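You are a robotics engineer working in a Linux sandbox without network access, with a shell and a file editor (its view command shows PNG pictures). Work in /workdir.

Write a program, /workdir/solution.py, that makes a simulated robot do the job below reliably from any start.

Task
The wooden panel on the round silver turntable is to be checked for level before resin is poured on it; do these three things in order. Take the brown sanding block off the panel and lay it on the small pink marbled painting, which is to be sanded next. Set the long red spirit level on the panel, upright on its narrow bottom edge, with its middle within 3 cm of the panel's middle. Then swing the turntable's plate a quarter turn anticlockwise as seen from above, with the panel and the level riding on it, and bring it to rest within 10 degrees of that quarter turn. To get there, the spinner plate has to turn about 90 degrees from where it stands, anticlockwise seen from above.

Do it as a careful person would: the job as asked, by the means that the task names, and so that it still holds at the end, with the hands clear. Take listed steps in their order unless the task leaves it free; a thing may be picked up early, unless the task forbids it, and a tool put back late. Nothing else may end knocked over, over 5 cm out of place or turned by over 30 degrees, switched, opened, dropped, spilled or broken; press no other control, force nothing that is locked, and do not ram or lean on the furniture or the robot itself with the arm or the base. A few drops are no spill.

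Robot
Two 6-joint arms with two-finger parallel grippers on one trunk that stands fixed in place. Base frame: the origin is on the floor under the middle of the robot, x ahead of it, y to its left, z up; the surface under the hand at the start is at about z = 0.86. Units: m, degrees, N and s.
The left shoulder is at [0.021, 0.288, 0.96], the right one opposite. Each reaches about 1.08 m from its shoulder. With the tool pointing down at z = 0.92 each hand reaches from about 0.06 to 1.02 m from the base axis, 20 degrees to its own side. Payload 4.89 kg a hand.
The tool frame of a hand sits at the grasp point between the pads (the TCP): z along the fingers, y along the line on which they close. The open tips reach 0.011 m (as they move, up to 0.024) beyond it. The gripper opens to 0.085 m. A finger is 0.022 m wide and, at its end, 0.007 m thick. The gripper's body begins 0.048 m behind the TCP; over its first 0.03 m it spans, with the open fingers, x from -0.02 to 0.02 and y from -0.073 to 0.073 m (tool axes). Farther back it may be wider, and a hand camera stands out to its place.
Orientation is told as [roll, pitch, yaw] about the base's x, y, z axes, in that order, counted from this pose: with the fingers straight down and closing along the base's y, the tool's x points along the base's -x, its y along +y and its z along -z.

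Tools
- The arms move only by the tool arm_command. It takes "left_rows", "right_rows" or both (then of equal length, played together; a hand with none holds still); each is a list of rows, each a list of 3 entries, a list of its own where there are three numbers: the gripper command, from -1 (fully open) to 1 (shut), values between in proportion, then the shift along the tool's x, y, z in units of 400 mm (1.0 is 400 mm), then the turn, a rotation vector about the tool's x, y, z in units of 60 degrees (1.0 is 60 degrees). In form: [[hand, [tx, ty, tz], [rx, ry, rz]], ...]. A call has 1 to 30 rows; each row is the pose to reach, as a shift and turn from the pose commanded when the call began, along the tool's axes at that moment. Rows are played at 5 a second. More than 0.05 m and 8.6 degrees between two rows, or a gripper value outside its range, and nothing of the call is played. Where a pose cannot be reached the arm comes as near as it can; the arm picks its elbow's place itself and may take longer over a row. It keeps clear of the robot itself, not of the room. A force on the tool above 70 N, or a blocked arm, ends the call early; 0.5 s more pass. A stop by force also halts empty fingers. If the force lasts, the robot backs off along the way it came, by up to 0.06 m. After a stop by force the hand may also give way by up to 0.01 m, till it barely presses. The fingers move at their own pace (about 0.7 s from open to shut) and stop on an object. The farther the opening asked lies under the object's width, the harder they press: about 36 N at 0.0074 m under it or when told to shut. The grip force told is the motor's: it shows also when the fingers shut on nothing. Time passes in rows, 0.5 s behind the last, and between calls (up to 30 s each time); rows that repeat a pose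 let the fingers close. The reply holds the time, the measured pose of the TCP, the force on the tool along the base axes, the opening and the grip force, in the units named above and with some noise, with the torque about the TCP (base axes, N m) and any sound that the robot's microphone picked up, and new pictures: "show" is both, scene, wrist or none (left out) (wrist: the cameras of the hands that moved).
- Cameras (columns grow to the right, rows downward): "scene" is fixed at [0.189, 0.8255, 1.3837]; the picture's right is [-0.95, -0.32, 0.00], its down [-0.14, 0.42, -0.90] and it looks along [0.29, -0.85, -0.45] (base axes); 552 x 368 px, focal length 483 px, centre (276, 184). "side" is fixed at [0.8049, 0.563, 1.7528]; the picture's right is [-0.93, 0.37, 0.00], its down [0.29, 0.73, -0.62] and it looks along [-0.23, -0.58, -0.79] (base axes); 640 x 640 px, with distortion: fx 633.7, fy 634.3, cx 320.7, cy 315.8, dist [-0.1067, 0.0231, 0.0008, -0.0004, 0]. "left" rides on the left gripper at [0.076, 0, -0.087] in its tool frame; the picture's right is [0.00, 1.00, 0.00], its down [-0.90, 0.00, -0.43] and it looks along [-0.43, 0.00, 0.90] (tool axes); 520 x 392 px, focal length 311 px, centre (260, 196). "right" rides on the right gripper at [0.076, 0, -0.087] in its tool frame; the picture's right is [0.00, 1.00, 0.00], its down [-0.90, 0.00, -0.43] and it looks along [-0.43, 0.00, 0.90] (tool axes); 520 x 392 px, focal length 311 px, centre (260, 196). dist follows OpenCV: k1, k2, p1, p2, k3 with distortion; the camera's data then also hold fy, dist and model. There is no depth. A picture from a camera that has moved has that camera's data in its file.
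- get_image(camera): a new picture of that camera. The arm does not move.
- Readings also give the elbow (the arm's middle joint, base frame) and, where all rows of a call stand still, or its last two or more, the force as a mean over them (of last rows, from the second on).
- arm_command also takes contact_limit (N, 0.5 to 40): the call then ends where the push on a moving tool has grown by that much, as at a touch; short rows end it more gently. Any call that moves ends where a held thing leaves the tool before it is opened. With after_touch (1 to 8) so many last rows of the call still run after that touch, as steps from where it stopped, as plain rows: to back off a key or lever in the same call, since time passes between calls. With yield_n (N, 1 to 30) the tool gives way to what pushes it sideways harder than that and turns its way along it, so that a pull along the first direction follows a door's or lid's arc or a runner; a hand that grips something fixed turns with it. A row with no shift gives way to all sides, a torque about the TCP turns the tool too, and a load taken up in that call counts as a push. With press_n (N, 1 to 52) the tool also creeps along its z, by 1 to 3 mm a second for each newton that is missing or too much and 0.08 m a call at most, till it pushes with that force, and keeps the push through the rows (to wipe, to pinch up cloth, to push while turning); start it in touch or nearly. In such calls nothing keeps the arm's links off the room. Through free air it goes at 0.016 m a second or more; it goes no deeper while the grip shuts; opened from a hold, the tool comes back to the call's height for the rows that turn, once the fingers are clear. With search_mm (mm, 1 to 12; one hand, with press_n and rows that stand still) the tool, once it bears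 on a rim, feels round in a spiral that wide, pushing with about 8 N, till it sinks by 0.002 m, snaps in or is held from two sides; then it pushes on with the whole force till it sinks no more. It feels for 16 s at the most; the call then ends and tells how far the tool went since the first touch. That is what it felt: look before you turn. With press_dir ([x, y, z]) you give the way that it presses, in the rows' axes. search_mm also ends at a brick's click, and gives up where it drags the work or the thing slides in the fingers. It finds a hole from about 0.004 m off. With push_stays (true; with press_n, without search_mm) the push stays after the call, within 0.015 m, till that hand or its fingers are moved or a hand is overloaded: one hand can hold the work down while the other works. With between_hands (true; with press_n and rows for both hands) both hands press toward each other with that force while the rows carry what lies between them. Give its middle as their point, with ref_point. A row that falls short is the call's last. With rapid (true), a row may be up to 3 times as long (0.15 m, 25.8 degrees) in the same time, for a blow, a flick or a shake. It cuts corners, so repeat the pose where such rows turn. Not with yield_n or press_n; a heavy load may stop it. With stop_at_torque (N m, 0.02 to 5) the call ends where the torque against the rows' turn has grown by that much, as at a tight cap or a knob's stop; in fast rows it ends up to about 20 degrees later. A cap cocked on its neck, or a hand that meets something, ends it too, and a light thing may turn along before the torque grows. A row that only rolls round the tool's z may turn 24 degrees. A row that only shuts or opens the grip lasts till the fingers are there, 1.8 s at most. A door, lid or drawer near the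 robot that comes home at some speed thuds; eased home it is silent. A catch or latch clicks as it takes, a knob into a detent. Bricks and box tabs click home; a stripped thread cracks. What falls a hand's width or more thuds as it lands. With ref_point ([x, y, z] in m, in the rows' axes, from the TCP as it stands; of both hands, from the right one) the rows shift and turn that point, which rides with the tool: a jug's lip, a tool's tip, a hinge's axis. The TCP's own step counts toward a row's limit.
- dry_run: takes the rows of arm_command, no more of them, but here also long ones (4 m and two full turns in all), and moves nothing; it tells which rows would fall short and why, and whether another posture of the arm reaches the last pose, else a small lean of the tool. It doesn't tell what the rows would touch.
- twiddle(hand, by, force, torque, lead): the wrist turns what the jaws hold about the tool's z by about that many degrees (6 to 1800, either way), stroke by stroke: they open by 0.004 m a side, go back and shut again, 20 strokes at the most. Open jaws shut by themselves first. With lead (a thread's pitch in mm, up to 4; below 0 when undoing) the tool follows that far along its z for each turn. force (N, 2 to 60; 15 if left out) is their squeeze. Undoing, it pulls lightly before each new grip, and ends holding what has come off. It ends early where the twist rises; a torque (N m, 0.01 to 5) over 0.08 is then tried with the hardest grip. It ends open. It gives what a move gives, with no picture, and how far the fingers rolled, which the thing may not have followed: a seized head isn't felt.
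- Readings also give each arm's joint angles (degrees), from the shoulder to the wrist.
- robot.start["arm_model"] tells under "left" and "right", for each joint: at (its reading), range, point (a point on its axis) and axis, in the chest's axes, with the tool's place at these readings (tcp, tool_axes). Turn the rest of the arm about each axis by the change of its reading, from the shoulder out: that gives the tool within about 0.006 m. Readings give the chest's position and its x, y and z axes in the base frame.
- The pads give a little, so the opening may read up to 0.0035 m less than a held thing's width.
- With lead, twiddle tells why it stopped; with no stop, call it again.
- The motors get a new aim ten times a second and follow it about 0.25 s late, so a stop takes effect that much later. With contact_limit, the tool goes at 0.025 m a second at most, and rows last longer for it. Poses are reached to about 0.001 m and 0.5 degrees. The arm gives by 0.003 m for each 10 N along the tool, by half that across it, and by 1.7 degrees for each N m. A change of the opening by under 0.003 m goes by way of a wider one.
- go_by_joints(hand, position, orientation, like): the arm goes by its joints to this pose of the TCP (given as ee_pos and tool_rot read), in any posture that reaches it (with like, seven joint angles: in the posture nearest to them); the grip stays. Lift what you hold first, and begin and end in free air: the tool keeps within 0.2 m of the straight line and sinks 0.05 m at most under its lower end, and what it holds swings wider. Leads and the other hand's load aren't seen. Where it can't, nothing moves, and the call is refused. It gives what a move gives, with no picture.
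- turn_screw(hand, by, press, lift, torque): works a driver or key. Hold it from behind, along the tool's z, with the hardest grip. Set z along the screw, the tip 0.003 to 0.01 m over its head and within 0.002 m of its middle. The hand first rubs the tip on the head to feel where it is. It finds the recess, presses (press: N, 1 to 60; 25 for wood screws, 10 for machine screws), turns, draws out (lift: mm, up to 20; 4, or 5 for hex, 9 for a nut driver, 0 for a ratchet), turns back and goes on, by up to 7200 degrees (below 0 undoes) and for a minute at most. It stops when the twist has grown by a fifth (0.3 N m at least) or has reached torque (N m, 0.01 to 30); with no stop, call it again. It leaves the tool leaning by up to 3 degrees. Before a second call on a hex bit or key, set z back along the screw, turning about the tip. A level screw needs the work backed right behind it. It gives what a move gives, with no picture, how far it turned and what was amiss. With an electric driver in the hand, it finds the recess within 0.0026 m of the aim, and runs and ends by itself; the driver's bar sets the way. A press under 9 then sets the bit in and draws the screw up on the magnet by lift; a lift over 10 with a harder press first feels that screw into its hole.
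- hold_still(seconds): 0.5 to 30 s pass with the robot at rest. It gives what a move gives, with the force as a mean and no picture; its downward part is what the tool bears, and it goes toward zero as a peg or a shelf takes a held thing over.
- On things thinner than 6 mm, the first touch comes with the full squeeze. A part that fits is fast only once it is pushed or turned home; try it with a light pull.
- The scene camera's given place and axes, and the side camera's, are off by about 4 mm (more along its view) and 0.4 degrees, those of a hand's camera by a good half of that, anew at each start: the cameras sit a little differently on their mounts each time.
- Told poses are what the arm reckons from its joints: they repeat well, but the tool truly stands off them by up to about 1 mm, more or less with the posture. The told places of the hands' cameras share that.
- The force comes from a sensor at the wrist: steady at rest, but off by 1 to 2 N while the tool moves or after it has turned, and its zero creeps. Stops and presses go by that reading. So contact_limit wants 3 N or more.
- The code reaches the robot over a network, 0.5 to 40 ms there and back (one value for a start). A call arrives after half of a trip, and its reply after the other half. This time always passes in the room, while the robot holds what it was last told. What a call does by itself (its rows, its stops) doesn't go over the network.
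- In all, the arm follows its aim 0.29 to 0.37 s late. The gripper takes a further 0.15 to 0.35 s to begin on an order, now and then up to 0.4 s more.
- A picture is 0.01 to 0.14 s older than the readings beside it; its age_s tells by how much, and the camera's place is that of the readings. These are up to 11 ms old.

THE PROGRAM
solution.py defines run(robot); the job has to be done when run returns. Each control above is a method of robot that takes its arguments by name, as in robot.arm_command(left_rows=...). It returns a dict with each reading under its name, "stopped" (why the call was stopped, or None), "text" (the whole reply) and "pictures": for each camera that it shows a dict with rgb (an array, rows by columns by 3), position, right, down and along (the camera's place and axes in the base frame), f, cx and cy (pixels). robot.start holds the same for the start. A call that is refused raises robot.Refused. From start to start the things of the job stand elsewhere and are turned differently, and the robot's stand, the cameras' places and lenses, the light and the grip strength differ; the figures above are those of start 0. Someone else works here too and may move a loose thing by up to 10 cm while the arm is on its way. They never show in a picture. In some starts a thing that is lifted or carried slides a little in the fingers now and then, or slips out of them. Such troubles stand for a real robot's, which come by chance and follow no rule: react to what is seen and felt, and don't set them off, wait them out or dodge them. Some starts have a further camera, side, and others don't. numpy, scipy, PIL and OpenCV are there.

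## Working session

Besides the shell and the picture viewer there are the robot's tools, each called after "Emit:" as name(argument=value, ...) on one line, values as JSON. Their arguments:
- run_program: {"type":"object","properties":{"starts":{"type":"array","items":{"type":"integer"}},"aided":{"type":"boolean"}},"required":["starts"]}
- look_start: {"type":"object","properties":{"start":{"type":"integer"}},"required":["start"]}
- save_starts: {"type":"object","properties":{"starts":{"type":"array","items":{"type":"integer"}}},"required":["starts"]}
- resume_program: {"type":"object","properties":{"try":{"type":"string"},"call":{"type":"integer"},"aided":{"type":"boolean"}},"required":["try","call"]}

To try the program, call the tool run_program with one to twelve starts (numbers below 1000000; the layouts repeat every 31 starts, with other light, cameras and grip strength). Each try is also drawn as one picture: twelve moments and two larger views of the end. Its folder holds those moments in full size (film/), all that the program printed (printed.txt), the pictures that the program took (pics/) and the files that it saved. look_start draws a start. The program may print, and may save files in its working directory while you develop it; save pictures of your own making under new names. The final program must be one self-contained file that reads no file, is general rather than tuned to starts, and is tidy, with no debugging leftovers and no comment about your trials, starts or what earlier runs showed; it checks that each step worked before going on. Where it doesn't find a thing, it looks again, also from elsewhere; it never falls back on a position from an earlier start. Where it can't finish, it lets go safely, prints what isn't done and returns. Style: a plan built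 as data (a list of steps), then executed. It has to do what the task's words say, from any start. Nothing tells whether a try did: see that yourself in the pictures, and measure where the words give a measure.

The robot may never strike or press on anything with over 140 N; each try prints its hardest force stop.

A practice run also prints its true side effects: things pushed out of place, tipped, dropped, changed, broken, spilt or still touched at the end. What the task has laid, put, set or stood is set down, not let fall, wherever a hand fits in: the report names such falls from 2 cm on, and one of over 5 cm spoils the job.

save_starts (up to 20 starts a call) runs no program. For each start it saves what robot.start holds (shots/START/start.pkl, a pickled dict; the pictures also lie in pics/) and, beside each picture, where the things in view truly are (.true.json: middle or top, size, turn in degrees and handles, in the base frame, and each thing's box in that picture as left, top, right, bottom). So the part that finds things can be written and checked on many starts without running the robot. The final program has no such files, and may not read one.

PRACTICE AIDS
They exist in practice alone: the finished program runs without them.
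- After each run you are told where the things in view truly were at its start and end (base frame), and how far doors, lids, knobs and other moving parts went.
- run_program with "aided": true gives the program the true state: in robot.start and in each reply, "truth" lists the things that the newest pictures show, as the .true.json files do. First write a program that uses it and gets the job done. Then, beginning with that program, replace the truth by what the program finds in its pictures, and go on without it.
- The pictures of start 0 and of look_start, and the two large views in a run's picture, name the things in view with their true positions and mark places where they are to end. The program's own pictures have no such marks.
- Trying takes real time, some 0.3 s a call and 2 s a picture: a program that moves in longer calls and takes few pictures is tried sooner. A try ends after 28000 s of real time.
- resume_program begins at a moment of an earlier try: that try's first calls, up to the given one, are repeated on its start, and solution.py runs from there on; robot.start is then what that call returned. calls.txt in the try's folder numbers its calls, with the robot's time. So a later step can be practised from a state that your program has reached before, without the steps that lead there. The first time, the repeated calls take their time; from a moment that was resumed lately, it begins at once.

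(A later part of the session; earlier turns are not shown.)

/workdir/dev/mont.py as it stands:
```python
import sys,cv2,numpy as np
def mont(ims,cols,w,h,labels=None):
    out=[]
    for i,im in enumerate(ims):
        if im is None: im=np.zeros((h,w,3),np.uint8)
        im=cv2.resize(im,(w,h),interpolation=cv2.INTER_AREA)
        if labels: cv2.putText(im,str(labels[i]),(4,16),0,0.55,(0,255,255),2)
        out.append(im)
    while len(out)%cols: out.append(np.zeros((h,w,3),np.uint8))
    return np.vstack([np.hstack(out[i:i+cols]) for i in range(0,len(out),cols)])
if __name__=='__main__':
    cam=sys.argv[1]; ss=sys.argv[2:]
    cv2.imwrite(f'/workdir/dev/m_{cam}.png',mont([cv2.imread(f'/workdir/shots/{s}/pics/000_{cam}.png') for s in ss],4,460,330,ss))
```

Emit:
run_program(starts=[20,21,22,23,24,25,26,27,28,29,30])

```text
start 20: the program ran to its end; ended at 169 s after 124 calls; force stops 0; side effects: none; picture: runs/012_start20/film.png
truly, at the start (base frame, m): sanding block middle [0.65, -0.24, 0.957], turned -90.0 degrees; small painting middle [0.744, 0.045, 0.869], turned 55.0 degrees; spirit level middle [0.482, -0.067, 0.886], turned -90.0 degrees; wood panel middle [0.65, -0.24, 0.933], turned -160.0 degrees; spinner plate middle [0.65, -0.24, 0.918], turned to 0.0 degrees (shut 0.0, open 360.0); paint spinner middle [0.65, -0.24, 0.885], turned -160.0 degrees; bottle warmer dial middle [0.541, 0.288, 0.891], turned to 0.0 degrees (shut 0.0, open 90.0); masking tape middle [0.51, -0.52, 0.872], turned -90.0 degrees; bottle warmer middle [0.63, 0.35, 0.902], turned -90.0 degrees; bottle warmer plug middle [0.888, 0.26, 1.03], turned -90.0 degrees; bottle warmer cord middle [0.826, 0.28, 0.894]; charm mould middle [0.455, 0.47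, 0.869], turned -90.0 degrees
truly, at the end (base frame, m): sanding block middle [0.743, 0.043, 0.893], turned -146.0 degrees; small painting middle [0.744, 0.045, 0.869], turned 55.0 degrees; spirit level middle [0.652, -0.237, 0.968], turned -70.0 degrees; wood panel middle [0.65, -0.24, 0.933], turned -69.0 degrees; spinner plate middle [0.65, -0.24, 0.918], turned to 90.6 degrees (shut 0.0, open 360.0); masking tape middle [0.51, -0.52, 0.872], turned -90.0 degrees; paint spinner middle [0.65, -0.24, 0.885], turned -160.0 degrees
truly, parts that move: spinner plate turns from 0 (shut) to 360 (open) degrees: 0 at the start, -0.6 to 91 on the way, 90.6 at the end; bottle warmer dial turns from 0 (shut) to 90 (open) degrees: 0 at the start, 0 to 0 on the way, 0 at the end
All steps are done and checked.

start 21: the program ran to its end; ended at 215 s after 163 calls; force stops 0; side effects: none; picture: runs/012_start21/film.png
truly, at the start (base frame, m): sanding block middle [0.65, -0.19, 0.957], turned -90.0 degrees; small painting middle [0.736, 0.088, 0.869], turned -120.0 degrees; spirit level middle [0.485, 0.111, 0.886], turned -90.0 degrees; wood panel middle [0.65, -0.19, 0.933], turned -160.0 degrees; spinner plate middle [0.65, -0.19, 0.918], turned to 0.0 degrees (shut 0.0, open 360.0); paint spinner middle [0.65, -0.19, 0.885], turned -160.0 degrees; masking tape middle [0.51, -0.47, 0.872], turned -90.0 degrees; bottle warmer dial middle [0.541, 0.338, 0.891], turned to 0.0 degrees (shut 0.0, open 90.0); bottle warmer middle [0.63, 0.4, 0.902], turned -90.0 degrees
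truly, at the end (base frame, m): sanding block middle [0.733, 0.09, 0.893], turned -142.0 degrees; small painting middle [0.736, 0.088, 0.869], turned -120.0 degrees; spirit level middle [0.646, -0.188, 0.968], turned -71.0 degrees; wood panel middle [0.65, -0.19, 0.933], turned -71.0 degrees; spinner plate middle [0.65, -0.19, 0.918], turned to 88.5 degrees (shut 0.0, open 360.0); masking tape middle [0.51, -0.47, 0.872], turned -90.0 degrees; paint spinner middle [0.65, -0.19, 0.885], turned -160.0 degrees
truly, parts that move: spinner plate turns from 0 (shut) to 360 (open) degrees: 0 at the start, -0.1 to 88.6 on the way, 88.5 at the end; bottle warmer dial turns from 0 (shut) to 90 (open) degrees: 0 at the start, 0 to 0 on the way, 0 at the end
While trying to stand the spirit level on the panel: stopped in row 8 (right hand): the held thing left the tool; the commanded pose is now the measured one.
All steps are done and checked.

start 22: the program ran to its end; ended at 216 s after 155 calls; force stops 0; side effects: none; picture: runs/012_start22/film.png
truly, at the start (base frame, m): sanding block middle [0.65, -0.19, 0.957], turned -90.0 degrees; small painting middle [0.669, 0.072, 0.869], turned 17.0 degrees; spirit level middle [0.421, -0.002, 0.886], turned -90.0 degrees; wood panel middle [0.65, -0.19, 0.933], turned -160.0 degrees; spinner plate middle [0.65, -0.19, 0.918], turned to 0.0 degrees (shut 0.0, open 360.0); bottle warmer dial middle [0.541, 0.338, 0.891], turned to 0.0 degrees (shut 0.0, open 90.0); bottle warmer middle [0.63, 0.4, 0.902], turned -90.0 degrees; masking tape middle [0.51, -0.47, 0.872], turned -90.0 degrees; paint spinner middle [0.65, -0.19, 0.885], turned -160.0 degrees; bottle warmer plug middle [0.888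, 0.31, 1.03], turned -90.0 degrees; charm mould middle [0.455, 0.52, 0.869], turned -90.0 degrees; bottle warmer cord middle [0.826, 0.33, 0.894]
truly, at the end (base frame, m): sanding block middle [0.669, 0.071, 0.893], turned -141.0 degrees; small painting middle [0.669, 0.072, 0.869], turned 17.0 degrees; spirit level middle [0.649, -0.187, 0.968], turned -68.0 degrees; wood panel middle [0.65, -0.19, 0.933], turned -68.0 degrees; spinner plate middle [0.65, -0.19, 0.918], turned to 91.6 degrees (shut 0.0, open 360.0); masking tape middle [0.51, -0.47, 0.872], turned -90.0 degrees; paint spinner middle [0.65, -0.19, 0.885], turned -160.0 degrees
truly, parts that move: spinner plate turns from 0 (shut) to 360 (open) degrees: 0 at the start, -0.1 to 92.1 on the way, 91.6 at the end; bottle warmer dial turns from 0 (shut) to 90 (open) degrees: 0 at the start, 0 to 0 on the way, 0 at the end
While trying to stand the spirit level on the panel: stopped in row 8 (right hand): the held thing left the tool; the commanded pose is now the measured one.
All steps are done and checked.

start 23: the program ran to its end; ended at 165 s after 122 calls; force stops 0; side effects: none; picture: runs/012_start23/film.png
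truly, at the start (base frame, m): sanding block middle [0.65, -0.19, 0.957], turned -90.0 degrees; small painting middle [0.623, 0.107, 0.869], turned -65.0 degrees; spirit level middle [0.423, 0.076, 0.886], turned -90.0 degrees; wood panel middle [0.65, -0.19, 0.933], turned -160.0 degrees; spinner plate middle [0.65, -0.19, 0.918], turned to 0.0 degrees (shut 0.0, open 360.0); paint spinner middle [0.65, -0.19, 0.885], turned -160.0 degrees; masking tape middle [0.51, -0.47, 0.872], turned -90.0 degrees; bottle warmer dial middle [0.541, 0.338, 0.891], turned to 0.0 degrees (shut 0.0, open 90.0); bottle warmer middle [0.63, 0.4, 0.902], turned -90.0 degrees; bottle warmer plug middle [0.888, 0.31, 1.03], turned -90.0 degrees; bottle warmer cord middle [0.826, 0.33, 0.894]
truly, at the end (base frame, m): sanding block middle [0.623, 0.106, 0.893], turned -137.0 degrees; small painting middle [0.623, 0.107, 0.869], turned -65.0 degrees; spirit level middle [0.65, -0.186, 0.968], turned -71.0 degrees; wood panel middle [0.65, -0.19, 0.933], turned -71.0 degrees; spinner plate middle [0.65, -0.19, 0.918], turned to 89.3 degrees (shut 0.0, open 360.0); masking tape middle [0.51, -0.47, 0.872], turned -90.0 degrees; paint spinner middle [0.65, -0.19, 0.885], turned -160.0 degrees
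truly, parts that move: spinner plate turns from 0 (shut) to 360 (open) degrees: 0 at the start, -0.4 to 89.3 on the way, 89.3 at the end; bottle warmer dial turns from 0 (shut) to 90 (open) degrees: 0 at the start, 0 to 0 on the way, 0 at the end
All steps are done and checked.

start 24: the program ran to its end; ended at 167 s after 122 calls; force stops 0; side effects: none; picture: runs/012_start24/film.png
truly, at the start (base frame, m): sanding block middle [0.65, -0.19, 0.957], turned -90.0 degrees; small painting middle [0.672, 0.093, 0.869], turned -47.0 degrees; spirit level middle [0.481, 0.184, 0.886], turned -90.0 degrees; wood panel middle [0.65, -0.19, 0.933], turned -160.0 degrees; spinner plate middle [0.65, -0.19, 0.918], turned to 0.0 degrees (shut 0.0, open 360.0); bottle warmer dial middle [0.541, 0.338, 0.891], turned to 0.0 degrees (shut 0.0, open 90.0); paint spinner middle [0.65, -0.19, 0.885], turned -160.0 degrees; bottle warmer middle [0.63, 0.4, 0.902], turned -90.0 degrees; masking tape middle [0.51, -0.47, 0.872], turned -90.0 degrees; bottle warmer plug middle [0.888, 0.31, 1.03], turned -90.0 degrees; bottle warmer cord middle [0.826, 0.33, 0.894]
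truly, at the end (base frame, m): sanding block middle [0.669, 0.095, 0.893], turned -140.0 degrees; small painting middle [0.672, 0.093, 0.869], turned -47.0 degrees; spirit level middle [0.648, -0.188, 0.968], turned -72.0 degrees; wood panel middle [0.65, -0.19, 0.933], turned -71.0 degrees; spinner plate middle [0.65, -0.19, 0.918], turned to 88.7 degrees (shut 0.0, open 360.0); masking tape middle [0.51, -0.47, 0.872], turned -90.0 degrees; paint spinner middle [0.65, -0.19, 0.885], turned -160.0 degrees
truly, parts that move: spinner plate turns from 0 (shut) to 360 (open) degrees: 0 at the start, -0.1 to 88.7 on the way, 88.7 at the end; bottle warmer dial turns from 0 (shut) to 90 (open) degrees: 0 at the start, 0 to 0 on the way, 0 at the end
All steps are done and checked.

start 25: the program ran to its end; ended at 168 s after 124 calls; force stops 0; side effects: none; picture: runs/012_start25/film.png
truly, at the start (base frame, m): sanding block middle [0.65, -0.24, 0.957], turned -90.0 degrees; small painting middle [0.771, 0.019, 0.869], turned 111.0 degrees; spirit level middle [0.469, -0.022, 0.886], turned -90.0 degrees; wood panel middle [0.65, -0.24, 0.933], turned -160.0 degrees; spinner plate middle [0.65, -0.24, 0.918], turned to 0.0 degrees (shut 0.0, open 360.0); masking tape middle [0.51, -0.52, 0.872], turned -90.0 degrees; paint spinner middle [0.65, -0.24, 0.885], turned -160.0 degrees; bottle warmer dial middle [0.541, 0.288, 0.891], turned to 0.0 degrees (shut 0.0, open 90.0); bottle warmer middle [0.63, 0.35, 0.902], turned -90.0 degrees
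truly, at the end (base frame, m): sanding block middle [0.772, 0.018, 0.893], turned -148.0 degrees; small painting middle [0.771, 0.019, 0.869], turned 111.0 degrees; spirit level middle [0.651, -0.235, 0.968], turned -69.0 degrees; wood panel middle [0.65, -0.24, 0.933], turned -68.0 degrees; spinner plate middle [0.65, -0.24, 0.918], turned to 91.6 degrees (shut 0.0, open 360.0); masking tape middle [0.51, -0.52, 0.872], turned -90.0 degrees; paint spinner middle [0.65, -0.24, 0.885], turned -160.0 degrees
truly, parts that move: spinner plate turns from 0 (shut) to 360 (open) degrees: 0 at the start, 0 to 91.7 on the way, 91.6 at the end; bottle warmer dial turns from 0 (shut) to 90 (open) degrees: 0 at the start, 0 to 0 on the way, 0 at the end
All steps are done and checked.

start 26: the program ran to its end; ended at 170 s after 122 calls; force stops 0; side effects: none; picture: runs/012_start26/film.png
truly, at the start (base frame, m): sanding block middle [0.65, -0.24, 0.957], turned -90.0 degrees; small painting middle [0.7, 0.048, 0.869], turned -116.0 degrees; spirit level middle [0.498, 0.067, 0.886], turned -90.0 degrees; wood panel middle [0.65, -0.24, 0.933], turned -160.0 degrees; spinner plate middle [0.65, -0.24, 0.918], turned to 0.0 degrees (shut 0.0, open 360.0); paint spinner middle [0.65, -0.24, 0.885], turned -160.0 degrees; masking tape middle [0.51, -0.52, 0.872], turned -90.0 degrees; bottle warmer dial middle [0.541, 0.288, 0.891], turned to 0.0 degrees (shut 0.0, open 90.0); bottle warmer middle [0.63, 0.35, 0.902], turned -90.0 degrees
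truly, at the end (base frame, m): sanding block middle [0.702, 0.047, 0.893], turned -144.0 degrees; small painting middle [0.7, 0.048, 0.869], turned -116.0 degrees; spirit level middle [0.65, -0.236, 0.968], turned -69.0 degrees; wood panel middle [0.65, -0.24, 0.933], turned -69.0 degrees; spinner plate middle [0.65, -0.24, 0.918], turned to 91.1 degrees (shut 0.0, open 360.0); masking tape middle [0.51, -0.52, 0.872], turned -90.0 degrees; paint spinner middle [0.65, -0.24, 0.885], turned -160.0 degrees
truly, parts that move: spinner plate turns from 0 (shut) to 360 (open) degrees: 0 at the start, -0.1 to 91.1 on the way, 91.1 at the end; bottle warmer dial turns from 0 (shut) to 90 (open) degrees: 0 at the start, 0 to 0 on the way, 0 at the end
All steps are done and checked.

start 27: the program ran to its end; ended at 172 s after 126 calls; force stops 0; side effects: none; picture: runs/012_start27/film.png
truly, at the start (base frame, m): sanding block middle [0.7, -0.24, 0.957], turned -90.0 degrees; small painting middle [0.748, 0.049, 0.869], turned 132.0 degrees; spirit level middle [0.543, 0.183, 0.886], turned -90.0 degrees; wood panel middle [0.7, -0.24, 0.933], turned -160.0 degrees; spinner plate middle [0.7, -0.24, 0.918], turned to 0.0 degrees (shut 0.0, open 360.0); bottle warmer dial middle [0.591, 0.288, 0.891], turned to 0.0 degrees (shut 0.0, open 90.0); bottle warmer middle [0.68, 0.35, 0.902], turned -90.0 degrees; paint spinner middle [0.7, -0.24, 0.885], turned -160.0 degrees; charm mould middle [0.505, 0.47, 0.869], turned -90.0 degrees; bottle warmer plug middle [0.938, 0.26, 1.03], turned -90.0 degrees; bottle warmer cord middle [0.876, 0.28, 0.894]; masking tape middle [0.56, -0.52, 0.872], turned -90.0 degrees
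truly, at the end (base frame, m): sanding block middle [0.748, 0.048, 0.893], turned -146.0 degrees; small painting middle [0.748, 0.049, 0.869], turned 132.0 degrees; spirit level middle [0.702, -0.237, 0.968], turned -69.0 degrees; wood panel middle [0.7, -0.24, 0.933], turned -70.0 degrees; spinner plate middle [0.7, -0.24, 0.918], turned to 90.4 degrees (shut 0.0, open 360.0); masking tape middle [0.56, -0.52, 0.872], turned -90.0 degrees; paint spinner middle [0.7, -0.24, 0.885], turned -160.0 degrees
truly, parts that move: spinner plate turns from 0 (shut) to 360 (open) degrees: 0 at the start, -0.2 to 90.4 on the way, 90.4 at the end; bottle warmer dial turns from 0 (shut) to 90 (open) degrees: 0 at the start, 0 to 0 on the way, 0 at the end; ultraviolet lamp key slides from 0 (shut) to 3 (open) mm: -0 at the start, -0 to -0 on the way, -0 at the end
All steps are done and checked.

start 28: the program ran to its end; ended at 238 s after 186 calls; force stops 0; side effects: none; picture: runs/012_start28/film.png
truly, at the start (base frame, m): sanding block middle [0.65, -0.19, 0.957], turned -90.0 degrees; small painting middle [0.744, 0.073, 0.869], turned 167.0 degrees; spirit level middle [0.511, 0.199, 0.886], turned -90.0 degrees; wood panel middle [0.65, -0.19, 0.933], turned -160.0 degrees; spinner plate middle [0.65, -0.19, 0.918], turned to 0.0 degrees (shut 0.0, open 360.0); bottle warmer dial middle [0.541, 0.338, 0.891], turned to 0.0 degrees (shut 0.0, open 90.0); paint spinner middle [0.65, -0.19, 0.885], turned -160.0 degrees; bottle warmer middle [0.63, 0.4, 0.902], turned -90.0 degrees; masking tape middle [0.51, -0.47, 0.872], turned -90.0 degrees; bottle warmer plug middle [0.888, 0.31, 1.03], turned -90.0 degrees; bottle warmer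 cord middle [0.826, 0.33, 0.894]; charm mould middle [0.455, 0.52, 0.869], turned -90.0 degrees
truly, at the end (base frame, m): sanding block middle [0.744, 0.07, 0.893], turned -144.0 degrees; small painting middle [0.744, 0.073, 0.869], turned 167.0 degrees; spirit level middle [0.652, -0.186, 0.968], turned -67.0 degrees; wood panel middle [0.65, -0.19, 0.933], turned -67.0 degrees; spinner plate middle [0.65, -0.19, 0.918], turned to 92.8 degrees (shut 0.0, open 360.0); masking tape middle [0.51, -0.47, 0.872], turned -90.0 degrees; paint spinner middle [0.65, -0.19, 0.885], turned -160.0 degrees
truly, parts that move: spinner plate turns from 0 (shut) to 360 (open) degrees: 0 at the start, -0.1 to 92.8 on the way, 92.8 at the end; bottle warmer dial turns from 0 (shut) to 90 (open) degrees: 0 at the start, 0 to 0 on the way, 0 at the end
While trying to lay the sanding block on the painting: the sanding block is not in the fingers.
While trying to lay the sanding block on the painting: the fingers met something on their way round the sanding block.
All steps are done and checked.

start 29: the program ran to its end; ended at 172 s after 125 calls; force stops 0; side effects: none; picture: runs/012_start29/film.png
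truly, at the start (base frame, m): sanding block middle [0.65, -0.19, 0.957], turned -90.0 degrees; small painting middle [0.705, 0.149, 0.869], turned 7.0 degrees; spirit level middle [0.438, 0.05, 0.886], turned -90.0 degrees; wood panel middle [0.65, -0.19, 0.933], turned -160.0 degrees; spinner plate middle [0.65, -0.19, 0.918], turned to 0.0 degrees (shut 0.0, open 360.0); bottle warmer dial middle [0.541, 0.338, 0.891], turned to 0.0 degrees (shut 0.0, open 90.0); bottle warmer middle [0.63, 0.4, 0.902], turned -90.0 degrees; paint spinner middle [0.65, -0.19, 0.885], turned -160.0 degrees; bottle warmer plug middle [0.888, 0.31, 1.03], turned -90.0 degrees; bottle warmer cord middle [0.826, 0.33, 0.894]; masking tape middle [0.51, -0.47, 0.872], turned -90.0 degrees; charm mould middle [0.455, 0.52, 0.869], turned -90.0 degrees
truly, at the end (base frame, m): sanding block middle [0.707, 0.146, 0.893], turned -139.0 degrees; small painting middle [0.705, 0.149, 0.869], turned 7.0 degrees; spirit level middle [0.653, -0.184, 0.968], turned -69.0 degrees; wood panel middle [0.65, -0.19, 0.933], turned -68.0 degrees; spinner plate middle [0.65, -0.19, 0.918], turned to 91.5 degrees (shut 0.0, open 360.0); masking tape middle [0.51, -0.47, 0.872], turned -90.0 degrees; paint spinner middle [0.65, -0.19, 0.885], turned -160.0 degrees
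truly, parts that move: spinner plate turns from 0 (shut) to 360 (open) degrees: 0 at the start, -0.2 to 91.7 on the way, 91.5 at the end; bottle warmer dial turns from 0 (shut) to 90 (open) degrees: 0 at the start, 0 to 0 on the way, 0 at the end
All steps are done and checked.

start 30: the program ran to its end; ended at 216 s after 150 calls; force stops 0; side effects: none; picture: runs/012_start30/film.png
truly, at the start (base frame, m): sanding block middle [0.6, -0.19, 0.957], turned -90.0 degrees; small painting middle [0.555, 0.143, 0.869], turned -90.0 degrees; spirit level middle [0.386, 0.097, 0.886], turned -90.0 degrees; wood panel middle [0.6, -0.19, 0.933], turned -160.0 degrees; spinner plate middle [0.6, -0.19, 0.918], turned to 0.0 degrees (shut 0.0, open 360.0); paint spinner middle [0.6, -0.19, 0.885], turned -160.0 degrees; bottle warmer dial middle [0.491, 0.338, 0.891], turned to 0.0 degrees (shut 0.0, open 90.0); bottle warmer middle [0.58, 0.4, 0.902], turned -90.0 degrees; bottle warmer plug middle [0.838, 0.31, 1.03], turned -90.0 degrees; masking tape middle [0.46, -0.47, 0.872], turned -90.0 degrees; bottle warmer cord middle [0.776, 0.33, 0.894]
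truly, at the end (base frame, m): sanding block middle [0.555, 0.144, 0.893], turned -131.0 degrees; small painting middle [0.555, 0.143, 0.869], turned -90.0 degrees; spirit level middle [0.599, -0.186, 0.968], turned -70.0 degrees; wood panel middle [0.6, -0.19, 0.933], turned -70.0 degrees; spinner plate middle [0.6, -0.19, 0.918], turned to 89.7 degrees (shut 0.0, open 360.0); masking tape middle [0.46, -0.47, 0.872], turned -90.0 degrees; paint spinner middle [0.6, -0.19, 0.885], turned -160.0 degrees
truly, parts that move: spinner plate turns from 0 (shut) to 360 (open) degrees: 0 at the start, -0.3 to 89.9 on the way, 89.7 at the end; bottle warmer dial turns from 0 (shut) to 90 (open) degrees: 0 at the start, 0 to 0 on the way, 0 at the end
While trying to lay the sanding block on the painting: the fingers met something on their way round the sanding block.
All steps are done and checked.
```

```bash
cd /workdir && cp solution.py bak/solution_012.py; for d in runs/012*; do echo "== $d"; cut -c1-150 $d/printed.txt; done
```

```text
== runs/012_start20
All steps are done and checked.
== runs/012_start21
While trying to stand the spirit level on the panel: stopped in row 8 (right hand): the held thing left the tool; the commanded pose is now the measur
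All steps are done and checked.
== runs/012_start22
While trying to stand the spirit level on the panel: stopped in row 8 (right hand): the held thing left the tool; the commanded pose is now the measur
All steps are done and checked.
== runs/012_start23
All steps are done and checked.
== runs/012_start24
All steps are done and checked.
== runs/012_start25
All steps are done and checked.
== runs/012_start26
All steps are done and checked.
== runs/012_start27
All steps are done and checked.
== runs/012_start28
While trying to lay the sanding block on the painting: the sanding block is not in the fingers.
While trying to lay the sanding block on the painting: the fingers met something on their way round the sanding block.
All steps are done and checked.
== runs/012_start29
All steps are done and checked.
== runs/012_start30
While trying to lay the sanding block on the painting: the fingers met something on their way round the sanding block.
All steps are done and checked.
```

```bash
cd /workdir && python3 - <<'EOF'
import glob,cv2,sys
sys.path.insert(0,'dev')
from mont import mont
ds=sorted(glob.glob('runs/012*'))
cv2.imwrite('dev/ends.png',mont([cv2.imread(sorted(glob.glob(d+'/film/*'))[-1]) for d in ds],4,414,276,[d[-2:] for d in ds]))
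fs=sorted(glob.glob('runs/012_start28/pics/*_right.png'))[7:19]+sorted(glob.glob('runs/012_start30/pics/*_right.png'))[5:12:2]
cv2.imwrite('dev/t28.png',mont([cv2.imread(f) for f in fs],4,346,261,[f[14:16]+':'+f.split('/')[-1][:3] for f in fs]))
EOF
sed -n 26,42p runs/012_start28/calls.txt | cut -c1-110
```

```text
26 26.4 s arm_command
27 30.4 s arm_command
28 30.4 s get_image
29 32.8 s arm_command
30 32.8 s get_image
31 34.5 s arm_command
32 34.5 s get_image
33 34.5 s dry_run
34 38.4 s arm_command
35 38.4 s get_image
36 42.0 s arm_command
37 42.9 s arm_command
38 45.0 s arm_command
39 47.0 s arm_command
40 48.9 s arm_command
41 53.3 s arm_command
42 53.3 s dry_run
```

View /workdir/dev/ends.png

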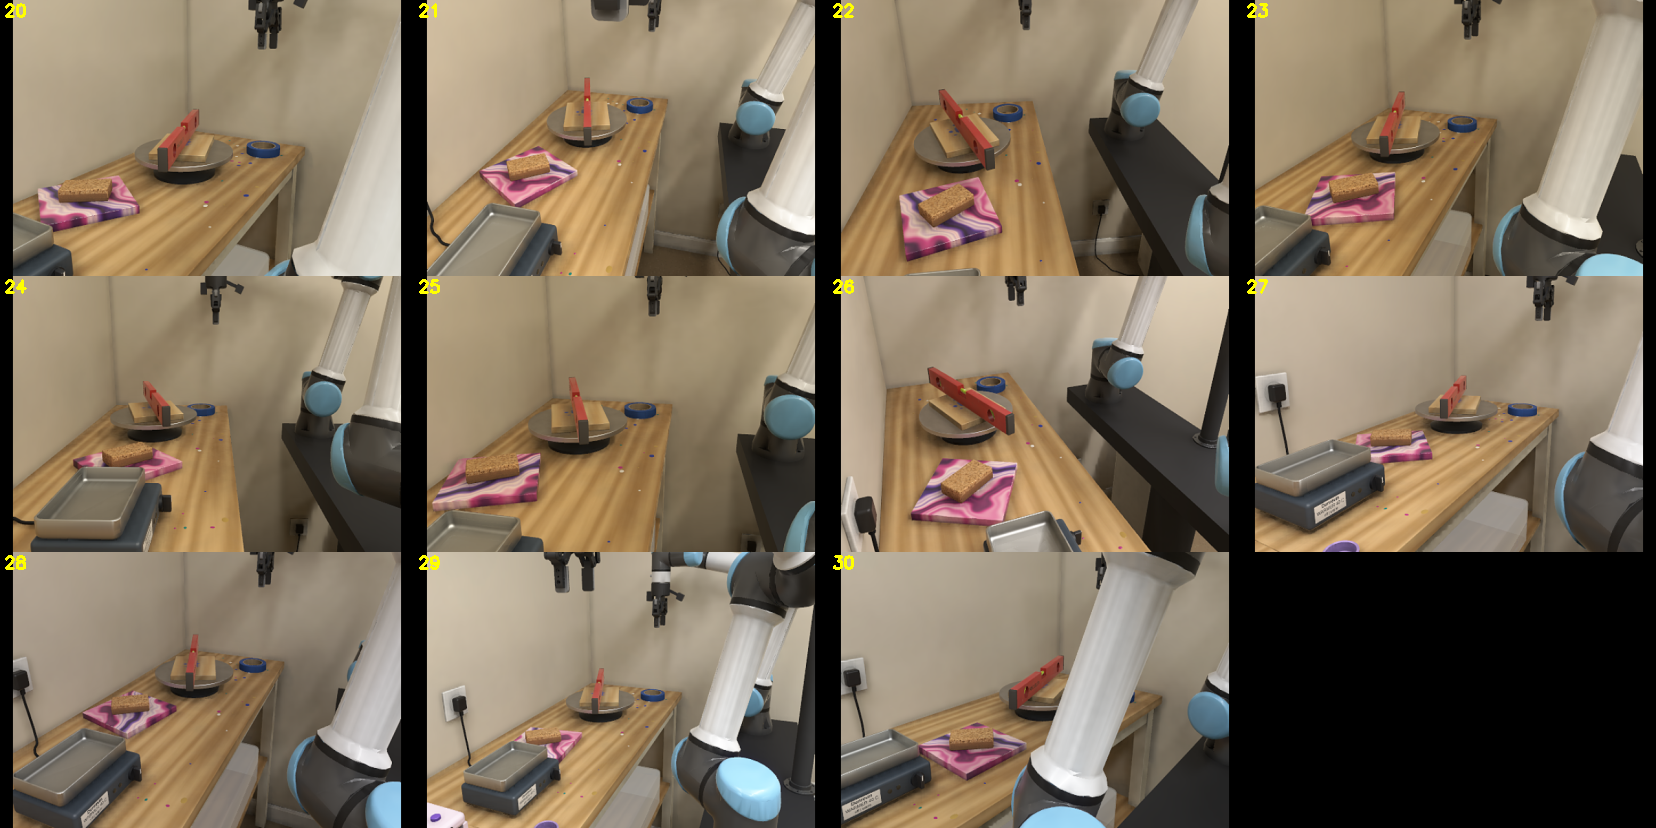

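View /workdir/dev/t28.png

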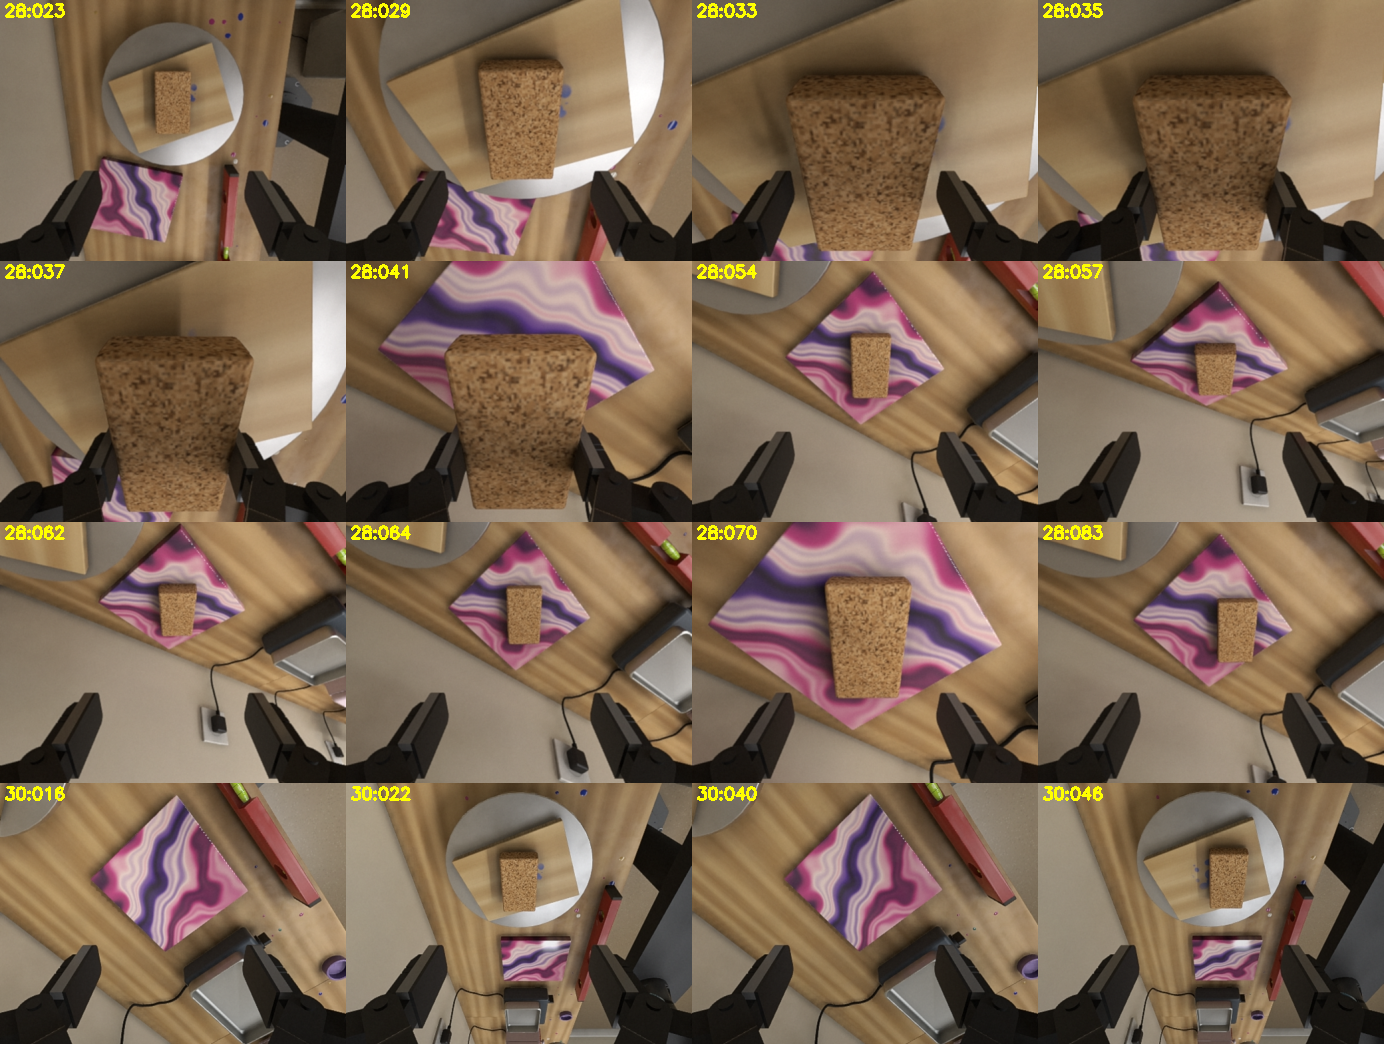

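```bash
cd /workdir && cmp solution.py runs/012_start30/solution.py && echo "solution.py is the file that ran"; grep -cE "practice|truth|pickle" solution.py
```

```text
solution.py is the file that ran
0
```

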